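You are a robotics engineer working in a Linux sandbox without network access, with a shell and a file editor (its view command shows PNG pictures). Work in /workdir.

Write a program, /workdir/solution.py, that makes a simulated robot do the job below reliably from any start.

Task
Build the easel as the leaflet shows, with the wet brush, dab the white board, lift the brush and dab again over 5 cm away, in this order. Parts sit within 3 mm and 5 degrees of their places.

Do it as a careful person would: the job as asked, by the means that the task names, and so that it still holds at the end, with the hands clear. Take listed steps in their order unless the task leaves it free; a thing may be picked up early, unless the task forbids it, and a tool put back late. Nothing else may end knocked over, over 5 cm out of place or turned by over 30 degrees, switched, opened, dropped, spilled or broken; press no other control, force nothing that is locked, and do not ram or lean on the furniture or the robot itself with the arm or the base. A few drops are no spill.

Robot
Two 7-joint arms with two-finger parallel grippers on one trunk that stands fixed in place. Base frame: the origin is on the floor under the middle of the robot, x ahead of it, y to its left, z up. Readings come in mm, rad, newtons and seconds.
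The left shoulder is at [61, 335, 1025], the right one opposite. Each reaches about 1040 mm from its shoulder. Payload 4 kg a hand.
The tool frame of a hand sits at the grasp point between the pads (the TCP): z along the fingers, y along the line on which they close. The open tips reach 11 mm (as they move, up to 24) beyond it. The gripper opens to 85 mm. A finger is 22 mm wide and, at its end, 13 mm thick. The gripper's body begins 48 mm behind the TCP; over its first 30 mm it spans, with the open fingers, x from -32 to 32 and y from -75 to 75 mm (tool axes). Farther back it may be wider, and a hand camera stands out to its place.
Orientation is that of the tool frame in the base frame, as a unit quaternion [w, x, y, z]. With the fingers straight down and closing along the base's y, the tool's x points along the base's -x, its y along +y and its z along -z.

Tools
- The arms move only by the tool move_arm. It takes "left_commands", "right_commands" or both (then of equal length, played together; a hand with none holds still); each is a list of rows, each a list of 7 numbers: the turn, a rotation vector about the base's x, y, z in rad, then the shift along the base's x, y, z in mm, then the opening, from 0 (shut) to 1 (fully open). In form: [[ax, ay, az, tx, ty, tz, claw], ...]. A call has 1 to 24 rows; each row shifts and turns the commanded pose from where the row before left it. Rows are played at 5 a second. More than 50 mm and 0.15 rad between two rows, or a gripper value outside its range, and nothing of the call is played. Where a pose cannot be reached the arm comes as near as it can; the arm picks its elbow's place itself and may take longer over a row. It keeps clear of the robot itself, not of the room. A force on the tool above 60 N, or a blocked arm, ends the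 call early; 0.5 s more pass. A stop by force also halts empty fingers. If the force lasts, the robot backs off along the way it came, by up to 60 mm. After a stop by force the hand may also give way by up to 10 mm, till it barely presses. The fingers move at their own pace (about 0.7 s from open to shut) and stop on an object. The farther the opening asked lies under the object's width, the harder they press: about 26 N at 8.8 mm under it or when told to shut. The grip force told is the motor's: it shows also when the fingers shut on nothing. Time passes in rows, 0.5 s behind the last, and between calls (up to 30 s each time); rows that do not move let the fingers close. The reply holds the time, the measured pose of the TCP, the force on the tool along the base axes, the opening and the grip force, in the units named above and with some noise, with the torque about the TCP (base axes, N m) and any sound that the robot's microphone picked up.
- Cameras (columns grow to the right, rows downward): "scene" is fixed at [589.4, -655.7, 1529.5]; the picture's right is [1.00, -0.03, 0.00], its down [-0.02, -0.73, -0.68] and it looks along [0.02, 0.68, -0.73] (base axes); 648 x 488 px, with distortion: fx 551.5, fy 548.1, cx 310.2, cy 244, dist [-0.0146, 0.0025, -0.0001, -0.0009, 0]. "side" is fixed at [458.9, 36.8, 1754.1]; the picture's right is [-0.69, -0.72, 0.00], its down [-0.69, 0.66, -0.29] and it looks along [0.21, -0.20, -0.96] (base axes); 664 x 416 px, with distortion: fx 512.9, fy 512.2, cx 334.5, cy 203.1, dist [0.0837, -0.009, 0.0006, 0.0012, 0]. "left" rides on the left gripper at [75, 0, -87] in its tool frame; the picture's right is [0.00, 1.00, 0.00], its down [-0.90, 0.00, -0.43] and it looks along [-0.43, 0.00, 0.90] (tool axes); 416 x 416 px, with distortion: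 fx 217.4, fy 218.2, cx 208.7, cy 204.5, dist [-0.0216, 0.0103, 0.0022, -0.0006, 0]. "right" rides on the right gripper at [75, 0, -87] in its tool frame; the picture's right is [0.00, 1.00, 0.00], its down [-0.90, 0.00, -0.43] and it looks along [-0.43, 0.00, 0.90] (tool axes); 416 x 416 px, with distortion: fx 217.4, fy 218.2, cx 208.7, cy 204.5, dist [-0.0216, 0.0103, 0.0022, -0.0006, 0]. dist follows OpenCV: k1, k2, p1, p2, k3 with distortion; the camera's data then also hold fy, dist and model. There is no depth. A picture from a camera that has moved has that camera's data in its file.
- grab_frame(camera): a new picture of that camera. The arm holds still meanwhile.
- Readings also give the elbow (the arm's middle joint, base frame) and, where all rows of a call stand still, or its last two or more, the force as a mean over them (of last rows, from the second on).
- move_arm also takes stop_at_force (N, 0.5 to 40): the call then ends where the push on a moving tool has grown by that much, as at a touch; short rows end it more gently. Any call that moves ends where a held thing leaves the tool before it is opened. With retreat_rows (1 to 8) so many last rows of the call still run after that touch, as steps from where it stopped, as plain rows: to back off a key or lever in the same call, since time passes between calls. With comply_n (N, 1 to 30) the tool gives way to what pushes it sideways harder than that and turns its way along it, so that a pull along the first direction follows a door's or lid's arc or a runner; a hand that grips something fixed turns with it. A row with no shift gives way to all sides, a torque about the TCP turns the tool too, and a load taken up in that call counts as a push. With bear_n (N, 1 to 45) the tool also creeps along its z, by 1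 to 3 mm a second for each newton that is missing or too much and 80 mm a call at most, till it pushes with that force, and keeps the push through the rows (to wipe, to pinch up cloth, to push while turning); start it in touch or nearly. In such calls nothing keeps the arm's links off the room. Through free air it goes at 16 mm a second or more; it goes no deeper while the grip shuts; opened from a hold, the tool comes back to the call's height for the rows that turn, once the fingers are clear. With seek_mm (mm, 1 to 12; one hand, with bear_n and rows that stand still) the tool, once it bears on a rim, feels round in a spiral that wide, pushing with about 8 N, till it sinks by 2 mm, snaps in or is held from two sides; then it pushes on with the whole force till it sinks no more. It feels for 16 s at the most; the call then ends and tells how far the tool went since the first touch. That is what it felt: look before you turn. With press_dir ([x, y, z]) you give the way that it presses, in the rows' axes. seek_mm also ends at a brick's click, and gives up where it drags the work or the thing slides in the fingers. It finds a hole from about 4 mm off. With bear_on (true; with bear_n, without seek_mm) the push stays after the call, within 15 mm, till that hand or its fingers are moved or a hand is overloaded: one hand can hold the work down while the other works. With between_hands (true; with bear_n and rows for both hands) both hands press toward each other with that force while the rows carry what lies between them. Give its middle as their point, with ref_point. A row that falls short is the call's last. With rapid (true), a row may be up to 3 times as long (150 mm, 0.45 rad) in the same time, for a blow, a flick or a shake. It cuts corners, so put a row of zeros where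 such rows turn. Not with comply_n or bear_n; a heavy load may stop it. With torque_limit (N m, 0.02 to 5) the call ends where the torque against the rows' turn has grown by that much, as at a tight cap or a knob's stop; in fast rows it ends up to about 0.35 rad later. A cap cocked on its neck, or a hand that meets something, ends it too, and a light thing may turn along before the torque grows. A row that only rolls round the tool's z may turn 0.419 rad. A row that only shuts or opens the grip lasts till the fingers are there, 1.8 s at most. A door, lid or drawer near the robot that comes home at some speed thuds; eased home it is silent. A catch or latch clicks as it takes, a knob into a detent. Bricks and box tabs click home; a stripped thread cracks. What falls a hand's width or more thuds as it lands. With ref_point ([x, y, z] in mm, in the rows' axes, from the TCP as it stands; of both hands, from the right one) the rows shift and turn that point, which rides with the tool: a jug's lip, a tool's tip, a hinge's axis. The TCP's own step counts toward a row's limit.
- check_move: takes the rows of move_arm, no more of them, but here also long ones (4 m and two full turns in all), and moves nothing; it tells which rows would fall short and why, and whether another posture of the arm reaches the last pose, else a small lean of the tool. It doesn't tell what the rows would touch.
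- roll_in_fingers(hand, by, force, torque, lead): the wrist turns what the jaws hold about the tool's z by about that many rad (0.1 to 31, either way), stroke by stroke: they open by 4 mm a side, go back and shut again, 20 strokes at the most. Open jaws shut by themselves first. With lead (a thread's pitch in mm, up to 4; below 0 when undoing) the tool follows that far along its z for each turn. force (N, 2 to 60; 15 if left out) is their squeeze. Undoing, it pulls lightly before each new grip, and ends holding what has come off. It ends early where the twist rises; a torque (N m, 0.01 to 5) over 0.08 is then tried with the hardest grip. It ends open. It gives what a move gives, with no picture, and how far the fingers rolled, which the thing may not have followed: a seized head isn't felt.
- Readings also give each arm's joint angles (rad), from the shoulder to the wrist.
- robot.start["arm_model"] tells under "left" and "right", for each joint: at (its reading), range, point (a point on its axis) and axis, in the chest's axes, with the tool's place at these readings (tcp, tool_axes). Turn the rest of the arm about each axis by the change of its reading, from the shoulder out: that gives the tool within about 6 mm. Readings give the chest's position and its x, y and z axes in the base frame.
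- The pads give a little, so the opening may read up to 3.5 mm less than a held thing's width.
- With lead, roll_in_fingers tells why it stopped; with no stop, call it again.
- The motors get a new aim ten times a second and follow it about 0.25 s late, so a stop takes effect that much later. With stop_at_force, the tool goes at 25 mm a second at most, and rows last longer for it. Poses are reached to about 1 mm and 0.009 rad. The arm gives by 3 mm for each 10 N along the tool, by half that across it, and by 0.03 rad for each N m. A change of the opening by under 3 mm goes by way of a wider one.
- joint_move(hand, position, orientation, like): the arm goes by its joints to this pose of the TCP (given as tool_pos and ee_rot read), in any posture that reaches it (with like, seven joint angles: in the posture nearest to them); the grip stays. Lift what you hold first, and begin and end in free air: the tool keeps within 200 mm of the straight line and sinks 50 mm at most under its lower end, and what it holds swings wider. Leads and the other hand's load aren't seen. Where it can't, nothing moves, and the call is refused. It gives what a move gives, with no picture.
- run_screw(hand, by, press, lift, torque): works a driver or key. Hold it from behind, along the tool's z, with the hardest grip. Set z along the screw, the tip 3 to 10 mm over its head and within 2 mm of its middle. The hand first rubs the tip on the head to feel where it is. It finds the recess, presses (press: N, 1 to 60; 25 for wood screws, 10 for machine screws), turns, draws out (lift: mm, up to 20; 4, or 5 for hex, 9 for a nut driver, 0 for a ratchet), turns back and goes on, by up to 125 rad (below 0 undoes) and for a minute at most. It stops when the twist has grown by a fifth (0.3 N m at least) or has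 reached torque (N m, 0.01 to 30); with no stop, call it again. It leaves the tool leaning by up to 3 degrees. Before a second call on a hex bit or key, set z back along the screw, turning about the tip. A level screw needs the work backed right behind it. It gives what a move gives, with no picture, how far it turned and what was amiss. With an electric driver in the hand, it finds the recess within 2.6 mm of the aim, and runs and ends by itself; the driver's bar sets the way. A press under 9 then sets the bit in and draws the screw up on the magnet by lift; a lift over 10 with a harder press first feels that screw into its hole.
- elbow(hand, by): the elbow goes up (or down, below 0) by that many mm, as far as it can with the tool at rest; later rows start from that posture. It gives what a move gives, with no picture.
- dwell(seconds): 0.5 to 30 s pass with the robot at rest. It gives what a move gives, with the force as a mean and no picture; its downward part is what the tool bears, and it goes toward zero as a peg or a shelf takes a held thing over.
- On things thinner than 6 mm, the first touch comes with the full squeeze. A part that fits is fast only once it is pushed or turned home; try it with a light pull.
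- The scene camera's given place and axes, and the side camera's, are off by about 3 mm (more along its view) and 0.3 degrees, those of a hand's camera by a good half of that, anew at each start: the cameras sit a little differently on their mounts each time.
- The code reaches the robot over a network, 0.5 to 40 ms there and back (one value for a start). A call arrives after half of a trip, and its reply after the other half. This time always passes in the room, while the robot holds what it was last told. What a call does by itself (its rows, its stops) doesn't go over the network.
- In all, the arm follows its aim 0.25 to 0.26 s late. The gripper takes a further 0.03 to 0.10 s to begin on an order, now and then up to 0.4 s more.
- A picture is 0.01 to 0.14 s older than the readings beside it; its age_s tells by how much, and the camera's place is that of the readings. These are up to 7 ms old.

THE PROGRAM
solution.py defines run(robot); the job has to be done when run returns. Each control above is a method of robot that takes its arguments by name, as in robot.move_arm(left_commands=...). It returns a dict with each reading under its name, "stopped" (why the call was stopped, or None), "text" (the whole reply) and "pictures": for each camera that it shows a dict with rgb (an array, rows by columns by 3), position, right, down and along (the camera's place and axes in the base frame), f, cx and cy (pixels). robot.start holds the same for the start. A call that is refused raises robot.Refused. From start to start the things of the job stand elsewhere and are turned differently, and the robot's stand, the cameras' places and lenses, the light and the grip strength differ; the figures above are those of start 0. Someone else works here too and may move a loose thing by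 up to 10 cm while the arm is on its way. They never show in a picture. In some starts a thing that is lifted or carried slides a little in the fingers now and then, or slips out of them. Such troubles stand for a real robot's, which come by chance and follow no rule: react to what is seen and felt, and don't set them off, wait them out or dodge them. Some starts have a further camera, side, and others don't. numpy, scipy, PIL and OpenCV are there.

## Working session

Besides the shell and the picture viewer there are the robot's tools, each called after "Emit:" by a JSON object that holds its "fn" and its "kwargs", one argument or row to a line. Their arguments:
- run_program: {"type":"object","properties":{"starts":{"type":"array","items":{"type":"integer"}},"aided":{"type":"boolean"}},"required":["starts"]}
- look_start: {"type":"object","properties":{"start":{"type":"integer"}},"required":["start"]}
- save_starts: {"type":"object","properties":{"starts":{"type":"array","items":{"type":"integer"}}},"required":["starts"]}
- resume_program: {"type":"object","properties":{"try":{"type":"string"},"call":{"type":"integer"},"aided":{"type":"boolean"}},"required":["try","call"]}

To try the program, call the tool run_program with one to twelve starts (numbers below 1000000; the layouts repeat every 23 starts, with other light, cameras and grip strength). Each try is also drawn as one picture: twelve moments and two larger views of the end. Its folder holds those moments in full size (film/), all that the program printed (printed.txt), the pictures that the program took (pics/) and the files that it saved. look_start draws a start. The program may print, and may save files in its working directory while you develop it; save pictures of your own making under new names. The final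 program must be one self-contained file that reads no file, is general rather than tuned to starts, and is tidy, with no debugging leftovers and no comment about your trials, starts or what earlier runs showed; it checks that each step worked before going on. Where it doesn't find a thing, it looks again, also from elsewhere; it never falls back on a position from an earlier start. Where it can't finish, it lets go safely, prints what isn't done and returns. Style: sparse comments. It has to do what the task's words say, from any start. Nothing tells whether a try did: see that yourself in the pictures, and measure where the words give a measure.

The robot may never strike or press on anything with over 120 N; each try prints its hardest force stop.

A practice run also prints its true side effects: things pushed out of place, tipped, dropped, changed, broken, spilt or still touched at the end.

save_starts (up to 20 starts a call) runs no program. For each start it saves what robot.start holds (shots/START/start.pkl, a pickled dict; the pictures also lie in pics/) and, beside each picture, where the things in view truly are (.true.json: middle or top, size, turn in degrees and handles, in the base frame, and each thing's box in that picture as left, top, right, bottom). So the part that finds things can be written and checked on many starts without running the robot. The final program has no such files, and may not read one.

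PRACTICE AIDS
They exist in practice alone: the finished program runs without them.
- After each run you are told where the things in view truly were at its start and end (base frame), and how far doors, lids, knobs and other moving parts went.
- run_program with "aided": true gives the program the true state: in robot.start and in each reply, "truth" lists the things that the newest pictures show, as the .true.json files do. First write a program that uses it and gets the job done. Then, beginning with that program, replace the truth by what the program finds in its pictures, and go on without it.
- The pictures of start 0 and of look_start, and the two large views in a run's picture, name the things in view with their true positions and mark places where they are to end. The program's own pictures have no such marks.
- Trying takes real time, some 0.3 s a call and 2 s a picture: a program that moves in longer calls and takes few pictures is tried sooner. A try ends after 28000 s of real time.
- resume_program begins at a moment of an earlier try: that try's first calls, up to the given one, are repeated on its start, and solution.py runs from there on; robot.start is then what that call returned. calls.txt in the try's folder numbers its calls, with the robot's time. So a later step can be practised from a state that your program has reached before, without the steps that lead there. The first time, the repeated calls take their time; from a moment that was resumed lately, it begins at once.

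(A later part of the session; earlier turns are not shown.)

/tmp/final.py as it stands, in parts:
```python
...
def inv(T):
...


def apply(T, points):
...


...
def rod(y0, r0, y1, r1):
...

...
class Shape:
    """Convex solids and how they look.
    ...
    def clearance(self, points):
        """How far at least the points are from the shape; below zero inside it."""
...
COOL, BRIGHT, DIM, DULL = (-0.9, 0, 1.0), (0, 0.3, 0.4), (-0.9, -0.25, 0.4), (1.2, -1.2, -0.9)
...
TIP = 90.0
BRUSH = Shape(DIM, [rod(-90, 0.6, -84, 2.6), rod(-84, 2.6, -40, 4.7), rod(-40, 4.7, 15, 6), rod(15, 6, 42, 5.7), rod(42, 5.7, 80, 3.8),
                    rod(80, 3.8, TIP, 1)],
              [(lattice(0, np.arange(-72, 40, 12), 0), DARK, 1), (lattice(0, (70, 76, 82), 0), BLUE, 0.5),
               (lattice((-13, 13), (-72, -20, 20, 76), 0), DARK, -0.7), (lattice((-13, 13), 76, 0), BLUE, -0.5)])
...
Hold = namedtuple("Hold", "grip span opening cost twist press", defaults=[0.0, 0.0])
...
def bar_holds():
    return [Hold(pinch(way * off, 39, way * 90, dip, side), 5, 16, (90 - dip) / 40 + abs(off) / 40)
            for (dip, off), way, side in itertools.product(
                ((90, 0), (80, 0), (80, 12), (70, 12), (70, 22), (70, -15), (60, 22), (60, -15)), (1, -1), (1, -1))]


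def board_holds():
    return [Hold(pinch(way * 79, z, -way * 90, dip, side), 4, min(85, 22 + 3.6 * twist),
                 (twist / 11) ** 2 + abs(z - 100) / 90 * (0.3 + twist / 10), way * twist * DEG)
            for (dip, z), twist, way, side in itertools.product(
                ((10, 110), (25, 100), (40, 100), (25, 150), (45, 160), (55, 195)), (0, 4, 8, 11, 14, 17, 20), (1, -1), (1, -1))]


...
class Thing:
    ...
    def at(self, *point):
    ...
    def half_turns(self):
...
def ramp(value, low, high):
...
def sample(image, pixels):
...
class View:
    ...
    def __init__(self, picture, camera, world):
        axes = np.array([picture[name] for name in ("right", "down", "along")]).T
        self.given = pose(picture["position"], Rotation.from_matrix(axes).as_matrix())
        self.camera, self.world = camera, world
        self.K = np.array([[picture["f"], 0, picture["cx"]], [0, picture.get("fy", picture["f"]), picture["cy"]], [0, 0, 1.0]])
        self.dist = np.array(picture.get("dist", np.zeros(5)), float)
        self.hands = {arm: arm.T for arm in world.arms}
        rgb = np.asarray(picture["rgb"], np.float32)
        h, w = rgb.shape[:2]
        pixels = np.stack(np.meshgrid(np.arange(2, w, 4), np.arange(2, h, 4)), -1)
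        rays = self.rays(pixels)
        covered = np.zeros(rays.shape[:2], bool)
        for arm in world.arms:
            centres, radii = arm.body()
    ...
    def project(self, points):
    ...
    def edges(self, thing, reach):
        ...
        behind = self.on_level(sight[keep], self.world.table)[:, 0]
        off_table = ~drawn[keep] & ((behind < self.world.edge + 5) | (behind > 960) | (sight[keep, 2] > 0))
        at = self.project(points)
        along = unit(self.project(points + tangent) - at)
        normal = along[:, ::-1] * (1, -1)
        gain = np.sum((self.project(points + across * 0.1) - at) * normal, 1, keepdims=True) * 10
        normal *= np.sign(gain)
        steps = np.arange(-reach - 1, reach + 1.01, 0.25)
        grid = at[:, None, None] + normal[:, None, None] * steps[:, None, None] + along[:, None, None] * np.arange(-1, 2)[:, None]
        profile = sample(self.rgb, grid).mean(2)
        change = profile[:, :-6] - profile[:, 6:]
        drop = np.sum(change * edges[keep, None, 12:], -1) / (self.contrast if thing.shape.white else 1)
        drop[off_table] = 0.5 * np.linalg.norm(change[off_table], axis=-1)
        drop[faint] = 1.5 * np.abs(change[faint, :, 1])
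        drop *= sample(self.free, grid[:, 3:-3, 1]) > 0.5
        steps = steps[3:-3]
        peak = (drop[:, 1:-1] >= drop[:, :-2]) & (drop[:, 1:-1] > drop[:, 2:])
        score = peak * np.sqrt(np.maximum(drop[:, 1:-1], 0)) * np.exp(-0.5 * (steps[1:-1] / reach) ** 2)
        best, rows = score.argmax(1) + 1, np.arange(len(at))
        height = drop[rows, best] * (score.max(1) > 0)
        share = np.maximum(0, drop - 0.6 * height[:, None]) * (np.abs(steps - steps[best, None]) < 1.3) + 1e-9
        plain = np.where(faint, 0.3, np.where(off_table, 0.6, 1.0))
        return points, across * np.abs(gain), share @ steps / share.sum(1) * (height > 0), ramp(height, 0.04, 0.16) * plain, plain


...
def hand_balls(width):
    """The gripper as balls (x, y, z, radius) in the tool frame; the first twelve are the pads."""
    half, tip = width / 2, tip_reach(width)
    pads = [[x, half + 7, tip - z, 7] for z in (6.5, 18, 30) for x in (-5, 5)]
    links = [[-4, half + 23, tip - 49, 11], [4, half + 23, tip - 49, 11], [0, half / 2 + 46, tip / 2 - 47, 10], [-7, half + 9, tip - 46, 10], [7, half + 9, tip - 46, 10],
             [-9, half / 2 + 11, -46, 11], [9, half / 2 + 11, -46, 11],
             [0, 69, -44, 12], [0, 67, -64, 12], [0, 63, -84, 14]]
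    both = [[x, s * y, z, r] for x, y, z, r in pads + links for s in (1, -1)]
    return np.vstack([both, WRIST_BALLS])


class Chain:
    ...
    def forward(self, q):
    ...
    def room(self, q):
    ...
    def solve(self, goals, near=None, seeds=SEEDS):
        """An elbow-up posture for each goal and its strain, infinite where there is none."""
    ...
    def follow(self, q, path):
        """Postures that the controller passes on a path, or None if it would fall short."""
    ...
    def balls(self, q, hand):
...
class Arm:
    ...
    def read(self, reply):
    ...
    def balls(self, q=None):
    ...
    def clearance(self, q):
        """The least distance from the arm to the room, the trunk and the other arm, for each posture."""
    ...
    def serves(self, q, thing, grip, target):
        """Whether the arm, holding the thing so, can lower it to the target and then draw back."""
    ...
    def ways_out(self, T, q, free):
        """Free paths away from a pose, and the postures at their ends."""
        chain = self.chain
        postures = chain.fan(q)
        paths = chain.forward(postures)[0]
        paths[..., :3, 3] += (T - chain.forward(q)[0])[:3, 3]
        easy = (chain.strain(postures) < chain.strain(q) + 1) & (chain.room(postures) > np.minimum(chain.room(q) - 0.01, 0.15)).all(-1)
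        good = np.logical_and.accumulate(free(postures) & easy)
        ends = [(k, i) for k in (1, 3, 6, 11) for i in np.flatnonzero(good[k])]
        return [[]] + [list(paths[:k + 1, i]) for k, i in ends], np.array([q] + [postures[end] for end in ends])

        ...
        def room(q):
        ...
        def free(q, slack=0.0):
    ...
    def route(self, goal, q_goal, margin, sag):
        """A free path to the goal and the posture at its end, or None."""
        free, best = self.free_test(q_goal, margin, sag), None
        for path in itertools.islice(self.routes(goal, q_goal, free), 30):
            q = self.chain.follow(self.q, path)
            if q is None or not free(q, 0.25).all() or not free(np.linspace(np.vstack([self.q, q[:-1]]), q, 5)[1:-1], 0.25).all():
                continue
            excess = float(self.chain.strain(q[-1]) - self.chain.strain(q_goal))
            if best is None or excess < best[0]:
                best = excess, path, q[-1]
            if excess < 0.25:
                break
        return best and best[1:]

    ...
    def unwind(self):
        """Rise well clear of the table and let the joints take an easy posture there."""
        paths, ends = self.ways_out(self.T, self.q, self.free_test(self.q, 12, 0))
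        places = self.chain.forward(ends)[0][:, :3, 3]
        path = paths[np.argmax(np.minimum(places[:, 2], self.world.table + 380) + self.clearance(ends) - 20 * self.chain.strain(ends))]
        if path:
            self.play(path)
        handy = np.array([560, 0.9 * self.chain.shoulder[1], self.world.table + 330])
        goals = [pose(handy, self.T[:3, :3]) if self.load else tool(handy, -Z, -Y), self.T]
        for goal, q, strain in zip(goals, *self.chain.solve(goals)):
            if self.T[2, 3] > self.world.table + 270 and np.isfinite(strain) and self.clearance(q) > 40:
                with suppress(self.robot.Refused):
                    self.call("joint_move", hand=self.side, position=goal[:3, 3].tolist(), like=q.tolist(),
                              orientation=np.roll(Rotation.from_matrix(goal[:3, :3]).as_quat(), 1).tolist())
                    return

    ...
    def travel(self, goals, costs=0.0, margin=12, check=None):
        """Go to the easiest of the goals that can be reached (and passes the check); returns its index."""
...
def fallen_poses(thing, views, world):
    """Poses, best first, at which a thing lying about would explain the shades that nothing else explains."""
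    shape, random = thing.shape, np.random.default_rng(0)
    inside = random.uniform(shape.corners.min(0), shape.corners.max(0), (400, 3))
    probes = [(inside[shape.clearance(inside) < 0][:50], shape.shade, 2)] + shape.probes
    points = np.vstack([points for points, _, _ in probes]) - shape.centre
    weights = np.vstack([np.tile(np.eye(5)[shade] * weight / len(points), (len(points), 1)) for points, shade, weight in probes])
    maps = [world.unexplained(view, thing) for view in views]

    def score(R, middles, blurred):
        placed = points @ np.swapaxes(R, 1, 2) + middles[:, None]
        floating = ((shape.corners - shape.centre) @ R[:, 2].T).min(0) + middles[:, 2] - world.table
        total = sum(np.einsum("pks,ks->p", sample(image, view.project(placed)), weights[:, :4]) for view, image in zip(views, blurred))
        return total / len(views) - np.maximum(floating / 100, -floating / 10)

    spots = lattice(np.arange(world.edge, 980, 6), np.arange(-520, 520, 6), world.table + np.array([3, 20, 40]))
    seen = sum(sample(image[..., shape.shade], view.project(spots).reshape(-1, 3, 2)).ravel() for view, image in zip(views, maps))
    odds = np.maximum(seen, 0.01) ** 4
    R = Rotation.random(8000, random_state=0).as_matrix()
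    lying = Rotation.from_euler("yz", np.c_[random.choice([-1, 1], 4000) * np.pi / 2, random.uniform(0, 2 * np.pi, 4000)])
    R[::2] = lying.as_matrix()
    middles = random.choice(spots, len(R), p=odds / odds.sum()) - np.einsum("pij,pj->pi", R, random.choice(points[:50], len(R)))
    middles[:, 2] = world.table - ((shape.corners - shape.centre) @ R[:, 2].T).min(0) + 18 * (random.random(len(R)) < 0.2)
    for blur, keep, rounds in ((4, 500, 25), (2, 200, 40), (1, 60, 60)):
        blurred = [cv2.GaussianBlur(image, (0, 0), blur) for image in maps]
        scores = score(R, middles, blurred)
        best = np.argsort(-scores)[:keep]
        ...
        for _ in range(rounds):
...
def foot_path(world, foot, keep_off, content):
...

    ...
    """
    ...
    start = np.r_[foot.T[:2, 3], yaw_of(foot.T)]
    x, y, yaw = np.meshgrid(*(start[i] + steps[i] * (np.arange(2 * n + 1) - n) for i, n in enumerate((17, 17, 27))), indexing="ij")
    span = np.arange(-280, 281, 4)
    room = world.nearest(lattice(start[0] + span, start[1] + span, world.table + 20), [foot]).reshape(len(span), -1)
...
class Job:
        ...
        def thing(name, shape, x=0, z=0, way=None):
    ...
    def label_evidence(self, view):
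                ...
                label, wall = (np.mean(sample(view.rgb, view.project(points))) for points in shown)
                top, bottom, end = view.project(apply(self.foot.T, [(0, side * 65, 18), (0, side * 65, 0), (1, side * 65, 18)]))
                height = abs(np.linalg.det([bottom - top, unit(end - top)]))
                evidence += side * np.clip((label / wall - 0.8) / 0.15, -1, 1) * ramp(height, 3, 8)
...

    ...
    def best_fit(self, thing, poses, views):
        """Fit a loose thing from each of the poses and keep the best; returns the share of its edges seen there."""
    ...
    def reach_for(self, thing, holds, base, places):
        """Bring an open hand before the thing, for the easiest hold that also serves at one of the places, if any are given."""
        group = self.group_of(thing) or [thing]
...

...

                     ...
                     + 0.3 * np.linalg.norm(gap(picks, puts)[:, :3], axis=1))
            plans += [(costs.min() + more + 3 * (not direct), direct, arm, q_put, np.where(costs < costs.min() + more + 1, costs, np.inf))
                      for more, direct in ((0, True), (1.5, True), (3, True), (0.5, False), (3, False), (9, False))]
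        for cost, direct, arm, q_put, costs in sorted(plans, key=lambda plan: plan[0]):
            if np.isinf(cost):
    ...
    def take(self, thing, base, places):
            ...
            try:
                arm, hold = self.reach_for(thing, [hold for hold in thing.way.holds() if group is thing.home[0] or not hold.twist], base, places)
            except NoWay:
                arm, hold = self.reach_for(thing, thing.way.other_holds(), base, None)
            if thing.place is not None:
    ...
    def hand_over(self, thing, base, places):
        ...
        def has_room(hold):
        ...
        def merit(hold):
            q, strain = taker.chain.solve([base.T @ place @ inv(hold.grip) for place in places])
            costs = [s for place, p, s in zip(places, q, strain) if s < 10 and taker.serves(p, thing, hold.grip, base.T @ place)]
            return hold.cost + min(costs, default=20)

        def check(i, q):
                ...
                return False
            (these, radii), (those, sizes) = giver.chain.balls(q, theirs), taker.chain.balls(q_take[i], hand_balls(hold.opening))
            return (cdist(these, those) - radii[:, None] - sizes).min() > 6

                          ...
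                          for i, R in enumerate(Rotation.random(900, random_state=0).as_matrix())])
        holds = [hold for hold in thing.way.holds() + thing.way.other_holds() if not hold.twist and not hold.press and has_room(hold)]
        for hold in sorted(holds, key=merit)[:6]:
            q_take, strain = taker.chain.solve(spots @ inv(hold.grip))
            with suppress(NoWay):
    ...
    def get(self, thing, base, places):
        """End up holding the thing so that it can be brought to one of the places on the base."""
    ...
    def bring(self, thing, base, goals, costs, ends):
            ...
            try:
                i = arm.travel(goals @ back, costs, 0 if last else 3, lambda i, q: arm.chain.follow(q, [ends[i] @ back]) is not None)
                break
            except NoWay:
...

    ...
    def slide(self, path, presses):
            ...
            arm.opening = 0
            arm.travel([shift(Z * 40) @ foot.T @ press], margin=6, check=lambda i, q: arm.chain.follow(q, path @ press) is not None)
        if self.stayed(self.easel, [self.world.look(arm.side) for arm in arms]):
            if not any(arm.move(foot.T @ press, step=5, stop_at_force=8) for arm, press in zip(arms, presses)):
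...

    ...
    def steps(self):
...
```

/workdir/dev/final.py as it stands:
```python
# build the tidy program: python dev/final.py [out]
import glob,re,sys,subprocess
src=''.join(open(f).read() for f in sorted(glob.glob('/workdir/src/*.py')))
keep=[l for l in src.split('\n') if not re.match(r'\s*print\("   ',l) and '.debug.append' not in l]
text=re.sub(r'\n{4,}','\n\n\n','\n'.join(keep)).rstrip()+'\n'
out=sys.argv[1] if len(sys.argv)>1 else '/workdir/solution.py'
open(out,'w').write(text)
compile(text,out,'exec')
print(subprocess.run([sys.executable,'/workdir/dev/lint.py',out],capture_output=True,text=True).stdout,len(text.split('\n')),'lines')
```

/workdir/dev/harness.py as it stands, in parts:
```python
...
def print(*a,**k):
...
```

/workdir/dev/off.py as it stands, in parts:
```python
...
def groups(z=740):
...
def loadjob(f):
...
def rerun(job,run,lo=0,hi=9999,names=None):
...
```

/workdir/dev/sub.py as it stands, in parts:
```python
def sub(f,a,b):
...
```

```bash
cd /workdir; cp -r src /tmp/src_042; python - <<'E'
import sys;sys.path.insert(0,'dev')
from sub import sub
sub('b_shapes.py','''BRUSH = Shape(DIM, [rod(-90, 0.6, -84, 2.6), rod(-84, 2.6, -40, 4.7), rod(-40, 4.7, 15, 6), rod(15, 6, 42, 5.7), rod(42, 5.7, 80, 3.8),
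                    rod(80, 3.8, TIP, 1)],
''','''BRUSH_RADII = [(-90, 0.6), (-84, 2.6), (-40, 4.7), (15, 6), (42, 5.7), (80, 3.8), (TIP, 1)]
BRUSH = Shape(DIM, [rod(*a, *b) for a, b in zip(BRUSH_RADII, BRUSH_RADII[1:])],
''')
sub('b_shapes.py','''def board_holds():
    return [Hold(''','''def board_holds():
    spots = (10, 110), (25, 100), (40, 100), (25, 150), (45, 160), (55, 195)
    return [Hold(''')
sub('b_shapes.py','''in itertools.product(
                ((10, 110), (25, 100), (40, 100), (25, 150), (45, 160), (55, 195)), (0, 4, 8, 11, 14, 17, 20), (1, -1), (1, -1))]''','''in itertools.product(spots, (0, 4, 8, 11, 14, 17, 20), (1, -1), (1, -1))]''')
sub('c_sight.py','''        self.K = np.array([[picture["f"], 0, picture["cx"]], [0, picture.get("fy", picture["f"]), picture["cy"]], [0, 0, 1.0]])
''','''        fx, fy = picture["f"], picture.get("fy", picture["f"])
        self.K = np.array([[fx, 0, picture["cx"]], [0, fy, picture["cy"]], [0, 0, 1.0]])
''')
sub('c_sight.py','''        grid = at[:, None, None] + normal[:, None, None] * steps[:, None, None] + along[:, None, None] * np.arange(-1, 2)[:, None]
''','''        grid = at[:, None, None] + normal[:, None, None] * steps[:, None, None]
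        grid = grid + along[:, None, None] * np.arange(-1, 2)[:, None]
''')
sub('c_sight.py','''        return points, across * np.abs(gain), share @ steps / share.sum(1) * (height > 0), ramp(height, 0.04, 0.16) * plain, plain
''','''        offset = share @ steps / share.sum(1) * (height > 0)
        return points, across * np.abs(gain), offset, ramp(height, 0.04, 0.16) * plain, plain
''')
sub('d_arm.py','''[0, half / 2 + 46, tip / 2 - 47, 10], [-7,''','''[0, half / 2 + 46, tip / 2 - 47, 10],
             [-7,''')
sub('e_drive.py','''        easy = (chain.strain(postures) < chain.strain(q) + 1) & (chain.room(postures) > np.minimum(chain.room(q) - 0.01, 0.15)).all(-1)
''','''        easy = chain.strain(postures) < chain.strain(q) + 1
        easy &= (chain.room(postures) > np.minimum(chain.room(q) - 0.01, 0.15)).all(-1)
''')
sub('e_drive.py','''            if q is None or not free(q, 0.25).all() or not free(np.linspace(np.vstack([self.q, q[:-1]]), q, 5)[1:-1], 0.25).all():
                continue
''','''            if q is None or not free(q, 0.25).all():
                continue
            if not free(np.linspace(np.vstack([self.q, q[:-1]]), q, 5)[1:-1], 0.25).all():
                continue
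''')
sub('e_drive.py','''        places = self.chain.forward(ends)[0][:, :3, 3]
        path = paths[np.argmax(np.minimum(places[:, 2], self.world.table + 380) + self.clearance(ends) - 20 * self.chain.strain(ends))]
''','''        heights = np.minimum(self.chain.forward(ends)[0][:, 2, 3], self.world.table + 380)
        path = paths[np.argmax(heights + self.clearance(ends) - 20 * self.chain.strain(ends))]
''')
sub('f_world.py','''    weights = np.vstack([np.tile(np.eye(5)[shade] * weight / len(points), (len(points), 1)) for points, shade, weight in probes])
''','''    weights = np.array([np.eye(5)[shade, :4] * weight / len(points) for points, shade, weight in probes for _ in points])
''')
sub('f_world.py','''        total = sum(np.einsum("pks,ks->p", sample(image, view.project(placed)), weights[:, :4]) for view, image in zip(views, blurred))
        return total / len(views) - np.maximum(floating / 100, -floating / 10)
''','''        shown = sum(sample(image, view.project(placed)) for view, image in zip(views, blurred)) / len(views)
        return np.einsum("pks,ks->p", shown, weights) - np.maximum(floating / 100, -floating / 10)
''')
sub('f_world.py','''    seen = sum(sample(image[..., shape.shade], view.project(spots).reshape(-1, 3, 2)).ravel() for view, image in zip(views, maps))
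    odds = np.maximum(seen, 0.01) ** 4
''','''    seen = sum(sample(image[..., shape.shade], view.project(spots).reshape(-1, 3, 2)) for view, image in zip(views, maps))
    odds = np.maximum(seen.ravel(), 0.01) ** 4
''')
sub('f_world.py','''    middles = random.choice(spots, len(R), p=odds / odds.sum()) - np.einsum("pij,pj->pi", R, random.choice(points[:50], len(R)))
''','''    middles = random.choice(spots, len(R), p=odds / odds.sum())
    middles -= np.einsum("pij,pj->pi", R, random.choice(points[:50], len(R)))
''')
sub('f_x_slide.py','''    x, y, yaw = np.meshgrid(*(start[i] + steps[i] * (np.arange(2 * n + 1) - n) for i, n in enumerate((17, 17, 27))), indexing="ij")
''','''    axes = [start[i] + steps[i] * np.arange(-n, n + 1) for i, n in enumerate((17, 17, 27))]
    x, y, yaw = np.meshgrid(*axes, indexing="ij")
''')
sub('g_job.py','''                top, bottom, end = view.project(apply(self.foot.T, [(0, side * 65, 18), (0, side * 65, 0), (1, side * 65, 18)]))
''','''                top, bottom, end = view.project(apply(self.foot.T, [(0, 0, 18), (0, 0, 0), (1, 0, 18)] + Y * side * 65))
''')
sub('h_hands.py','''"""Bring an open hand before the thing, for the easiest hold that also serves at one of the places, if any are given."""''','''"""Bring an open hand before the thing, for the easiest hold that serves at one of the places (if given)."""''')
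sub('h_hands.py','''            plans += [(costs.min() + more + 3 * (not direct), direct, arm, q_put, np.where(costs < costs.min() + more + 1, costs, np.inf))
                      for more, direct in ((0, True), (1.5, True), (3, True), (0.5, False), (3, False), (9, False))]
''','''            for more, direct in ((0, True), (1.5, True), (3, True), (0.5, False), (3, False), (9, False)):
                limit = costs.min() + more
                plans.append((limit + 3 * (not direct), direct, arm, q_put, np.where(costs < limit + 1, costs, np.inf)))
''')
sub('h_hands.py','''            try:
                arm, hold = self.reach_for(thing, [hold for hold in thing.way.holds() if group is thing.home[0] or not hold.twist], base, places)
''','''            holds = [hold for hold in thing.way.holds() if group is thing.home[0] or not hold.twist]
            try:
                arm, hold = self.reach_for(thing, holds, base, places)
''')
sub('h_hands.py','''            q, strain = taker.chain.solve([base.T @ place @ inv(hold.grip) for place in places])
            costs = [s for place, p, s in zip(places, q, strain) if s < 10 and taker.serves(p, thing, hold.grip, base.T @ place)]
''','''            targets = base.T @ np.array(places)
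            q, strain = taker.chain.solve(targets @ inv(hold.grip))
            costs = [s for T, p, s in zip(targets, q, strain) if s < 10 and taker.serves(p, thing, hold.grip, T)]
''')
sub('h_hands.py','''            (these, radii), (those, sizes) = giver.chain.balls(q, theirs), taker.chain.balls(q_take[i], hand_balls(hold.opening))
''','''            these, radii = giver.chain.balls(q, theirs)
            those, sizes = taker.chain.balls(q_take[i], hand_balls(hold.opening))
''')
sub('h_hands.py','''        holds = [hold for hold in thing.way.holds() + thing.way.other_holds() if not hold.twist and not hold.press and has_room(hold)]
''','''        holds = [hold for hold in thing.way.holds() + thing.way.other_holds()
                 if not hold.twist and not hold.press and has_room(hold)]
''')
sub('h_hands.py','''                i = arm.travel(goals @ back, costs, 0 if last else 3, lambda i, q: arm.chain.follow(q, [ends[i] @ back]) is not None)
''','''                i = arm.travel(goals @ back, costs, margin=0 if last else 3,
                               check=lambda i, q: arm.chain.follow(q, [ends[i] @ back]) is not None)
''')
sub('h_hands.py','''margin=6, check=lambda i, q: arm.chain.follow(q, path @ press) is not None)''','''margin=6,
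                       check=lambda i, q: arm.chain.follow(q, path @ press) is not None)''')
E
awk 'length>125 && $0 !~ /print\("   /{print FILENAME":"FNR": "$0}' src/*.py; python dev/final.py /tmp/final.py; time bash dev/all.sh dev/plan.py 0 3 7 12 18 22; grep -n "locate" runs/04[01]*/debug.txt | head
```

```text
longest line 125 over 130: 0
 2089 lines
0 foot:6s/0 l c0:4s/52 l c1:34s/42 l bar:10s/40 r board:19s/48 d0:5s/36 d1:0s/20 r back:2s/39 check:2s/0 124 1093
3 foot:8s/0 l c0:24s/63 l c1:16s/46 l bar:6s/46 r board:27s/49 d0:10s/56 d1:0s/20 r back:4s/52 check:2s/0 121 1078
7 foot:8s/0 l c0:10s/51 l c1:16s/52 l bar:12s/40 r board:33s/50 d0:6s/50 d1:0s/20 r back:3s/46 check:2s/0 122 1132
12 foot:15s/0 l c0:24s/58 l c1:7s/45 l bar:9s/44 l board:18s/50 d0:5s/43 d1:1s/20 r back:5s/42 check:5s/0 141 1334
18 foot:9s/0 l c0:24s/64 l c1:8s/44 l bar:8s/45 r board:13s/51 d0:8s/51 d1:0s/20 r back:4s/40 check:3s/0 127 1223
22 foot:8s/0 l c0:49s/60 l c1:13s/45 l bar:8s/44 r board:27s/51 d0:7s/39 d1:0s/20 r back:3s/40 check:2s/0 123 1100
runs/040_start23/debug.txt:68:   locate cross bar [738.54  96.99 763.56]
runs/040_start23/debug.txt:87:   locate cross bar [738.74  97.29 764.17]
runs/040_start23/debug.txt:106:   locate cross bar [738.19  97.93 764.05]
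runs/040_start34/debug.txt:91:   locate cross bar [613.08 185.23 800.31]
runs/040_start35/debug.txt:140:   locate cross bar [720.8  201.59 799.62]
runs/041_start41/debug.txt:203:   locate board [566.31 -34.79 886.27]
runs/041_start42/debug.txt:102:   locate cross bar [686.66 213.68 800.05]
runs/041_start44/debug.txt:70:   locate cheek [617.31 193.13 799.5 ]
runs/041_start45/debug.txt:84:   locate cross bar [672.03 136.69 763.74]
runs/041_start45/debug.txt:104:   locate cross bar [672.03 136.8  763.52]
real	4m56.146s
user	8m25.857s
sys	0m16.341s
```

```bash
cd /workdir; sed -n 60,90p runs/041_start44/debug.txt | cut -c1-150; grep -n "grab_frame" runs/041_start44/calls.txt | sed -n 30,70p | awk '{printf "%s ", $0; print ""}' | cut -c1-60 | paste - - - - 
```

```text
    i = arm.travel(goals @ back, costs, 0 if last else 3, lambda i, q: arm.chain.follow(q, [ends[i] @ back]) is not None)
  File "solution.py", line 939, in travel
    if self.play(path) or (2 < distance(self.T, goals[i])[0] < 15 and self.move(goals[i], stop_at_force=10)):
       ~~~~~~~~~^^^^^^
  File "solution.py", line 745, in play
    reply = self.call("move_arm", **{f"{self.side}_commands": rows[i:i + 24]}, **options)
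  File "solution.py", line 733, in call
    raise Slipped(arm, arm.unload())
<run_path>.Slipped: the cheek slipped out of the fingers

   locate cheek [617.31 193.13 799.5 ]
     try 0.0 [   2. 1065.] [678.76 272.91 826.58] [-0.58 -0.81  0.01] [-0.    0.01  1.  ]
     try 0.1 [ 103. 1031.] [613.39 192.67 804.4 ] [-0.3  -0.95  0.01] [ 0.17 -0.04  0.98]
     try 0.97 [1435. 1487.] [556.66 177.88 765.64] [ 0.15  0.21 -0.97] [-0.75 -0.61 -0.25]
     try 0.97 [1435. 1487.] [556.66 177.89 765.63] [ 0.15  0.21 -0.97] [-0.75 -0.61 -0.25]
     try 0.96 [1430. 1486.] [556.66 177.88 765.64] [ 0.14  0.22 -0.97] [-0.75 -0.61 -0.25]
     try 0.96 [1435. 1488.] [556.66 177.89 765.62] [ 0.15  0.21 -0.97] [-0.75 -0.61 -0.25]
     try 0.96 [1430. 1486.] [556.66 177.88 765.64] [ 0.14  0.21 -0.97] [-0.75 -0.61 -0.25]
     try 0.96 [1429. 1486.] [556.67 177.89 765.63] [ 0.14  0.22 -0.97] [-0.75 -0.61 -0.25]
     try 0.96 [1431. 1486.] [556.66 177.89 765.62] [ 0.15  0.21 -0.97] [-0.75 -0.61 -0.25]
     try 0.96 [1435. 1488.] [556.66 177.9  765.61] [ 0.15  0.21 -0.97] [-0.75 -0.61 -0.25]
   there cheek 0.96 [248. 259.]
   hold cheek left 212 2.1 0.0 18 [ 0.8   0.69  0.43  1.67 -0.01  0.79 -1.36]
   there cheek 0.93 [248. 267.]
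   approach None [ 0.46  0.23  6.28 -0.08  0.01  0.26] [-0.3  0.7  0.4]
   width 18.7 [-0.4  0.4  0.9]
   lifted None 18.7 [-0.3  0.1 -0.4]
   load cheek 283 0.88 [ 0.67 -0.63  0.   -0.6  -0.27 -0.38]
   hand over 3.9353949575038727 [[  0.22   0.49   0.84 488.9 ]
 [ -0.61   0.75  -0.27 200.79]
 [ -0.76  -0.45   0.46 831.93]
90:90 239.5 s grab_frame 	91:91 239.6 s grab_frame 	93:93 242.8 s grab_frame 	94:94 242.9 s grab_frame 
98:98 251.1 s grab_frame 	99:99 251.1 s grab_frame 	102:102 253.9 s grab_frame 	103:103 254.0 s grab_frame 
104:104 254.5 s grab_frame 	105:105 254.6 s grab_frame 	107:107 259.2 s grab_frame 	115:115 278.6 s grab_frame 
120:120 287.8 s grab_frame 	121:121 287.9 s grab_frame 	122:122 288.0 s grab_frame 	123:123 288.1 s grab_frame 
132:132 312.0 s grab_frame 	133:133 312.1 s grab_frame 	134:134 312.4 s grab_frame 	135:135 312.5 s grab_frame 
136:136 312.8 s grab_frame 	137:137 312.9 s grab_frame 	138:138 313.2 s grab_frame 	139:139 313.3 s grab_frame 
141:141 317.1 s grab_frame 	143:143 322.7 s grab_frame 	146:146 331.0 s grab_frame 	149:149 334.8 s grab_frame 
153:153 359.0 s grab_frame 	157:157 375.5 s grab_frame 	163:163 384.9 s grab_frame 	164:164 385.0 s grab_frame 
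165:165 385.1 s grab_frame 	166:166 385.2 s grab_frame 	170:170 410.7 s grab_frame 	171:171 410.8 s grab_frame 
173:173 412.3 s grab_frame 	174:174 412.4 s grab_frame 	185:185 444.0 s grab_frame 	186:186 444.1 s grab_frame 
190:190 463.1 s grab_frame 			
```

```bash
cd /workdir; cat > /tmp/t44.py <<'E'
exec(open('/workdir/dev/off.py').read())
job=loadjob('041_start44/state_foot.pkl');w=job.world
V,log=rerun(job,'041_start44',138,149);print([(v.i,v.name) for v in V])
t=job.cheeks[0];job.groups[1].remove(t);t0=time.time()
job.best_fit(t,fallen_poses(t,V[-8:],w),V);print(job.best_fit(t,t.half_turns(),V),time.time()-t0)
E
python /tmp/t44.py
```

```text
[(138, 'scene'), (139, 'side'), (141, 'left'), (143, 'left'), (146, 'right'), (149, 'right')]
     try 0.97 [1436. 1487.] [556.66 177.88 765.64] [ 0.15  0.21 -0.97] [-0.75 -0.61 -0.25]
     try 0.96 [1434. 1487.] [556.66 177.89 765.63] [ 0.15  0.21 -0.97] [-0.75 -0.61 -0.25]
     try 0.96 [1435. 1487.] [556.66 177.89 765.62] [ 0.15  0.21 -0.97] [-0.75 -0.61 -0.25]
     try 0.96 [1431. 1486.] [556.66 177.89 765.63] [ 0.14  0.21 -0.97] [-0.75 -0.61 -0.25]
     try 0.96 [1432. 1493.] [556.66 177.91 765.6 ] [ 0.15  0.21 -0.97] [-0.75 -0.61 -0.25]
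     try 0.4 [ 529. 1328.] [555.5  179.57 766.29] [ 0.71 -0.41 -0.58] [-0.67 -0.65 -0.36]
     try 0.96 [1414. 1480.] [556.66 177.88 765.69] [ 0.14  0.22 -0.97] [-0.75 -0.61 -0.25]
     try 0.96 [1430. 1489.] [556.67 177.92 765.58] [ 0.15  0.21 -0.97] [-0.75 -0.61 -0.25]
     try 0.97 [1436. 1487.] [556.66 177.88 765.64] [ 0.15  0.21 -0.97] [-0.75 -0.61 -0.25]
     try 0.08 [ 113. 1373.] [555.53 179.54 765.79] [ 0.16  0.2  -0.97] [0.71 0.65 0.26]
     try 0.13 [ 184. 1396.] [557.57 178.49 765.79] [-0.12 -0.24  0.96] [0.79 0.56 0.24]
     try 0.38 [ 565. 1476.] [558.49 175.67 765.3 ] [-0.14 -0.22  0.97] [-0.74 -0.63 -0.25]
0.9654729496474705 23.33953857421875
```

```bash
cd /workdir; python dev/final.py; cp solution.py /workdir/dev/final_v1.py; sed -n 1,20p solution.py; tail -45 solution.py
```

```text
longest line 125 over 130: 0
 2089 lines
"""Build the easel from the leaflet, then dab its board twice with the wet brush.

Things are found by fitting their shapes to the pictures; every move is tried on a model
of the arms and the table first. Units are mm and rad, and poses are 4 x 4 matrices.
"""
import itertools
from collections import namedtuple
from contextlib import suppress
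from functools import partial

import cv2
import numpy as np
from scipy.ndimage import distance_transform_edt, grey_erosion, uniform_filter1d
from scipy.spatial import ConvexHull
from scipy.spatial.distance import cdist
from scipy.spatial.transform import Rotation

X, Y, Z = np.eye(3)
DEG = np.pi / 180

                self.make_up_for_sag(arm)
            if isinstance(trouble, NoWay):
                arm.unwind()
            if not arm.load:
                self.park(arm)
        self.glance()

    def attempt(self, step):
        """Carry out a step; after a mishap, begin it again from where things are."""
        mishap = None
        for _ in range(6):
            try:
                if mishap:
                    self.take_stock(mishap)
                return step()
            except Exception as trouble:
                print(f"Setback: {trouble}.")
                mishap = trouble
        raise mishap

    def stand_down(self):
        """Set down what is held, in its holder if that can be done, and draw the hands back."""
        for arm in self.world.arms:
            with suppress(Trouble, self.world.robot.Refused):
                if arm.load:
                    home, arm.load.place = arm.load.home
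                    self.seat(arm.load, home)
            with suppress(Trouble, self.world.robot.Refused):
                if arm.load:
                    drop = apply(arm.load.T, arm.load.shape.corners)[:, 2].min() - self.world.table
                    arm.move(shift(-Z * (drop + 3)) @ arm.aim, step=5, stop_at_force=4)
                    self.let_go(arm)
                self.park(arm)


def run(robot):
    job = Job(robot)
    steps = job.steps()
    for done, (_, step) in enumerate(steps):
        try:
            job.attempt(step)
        except Exception as trouble:
            job.stand_down()
            print(f"Stopped, as {trouble}. Not done: {'; '.join(name for name, _ in steps[done:])}.")
            return
```

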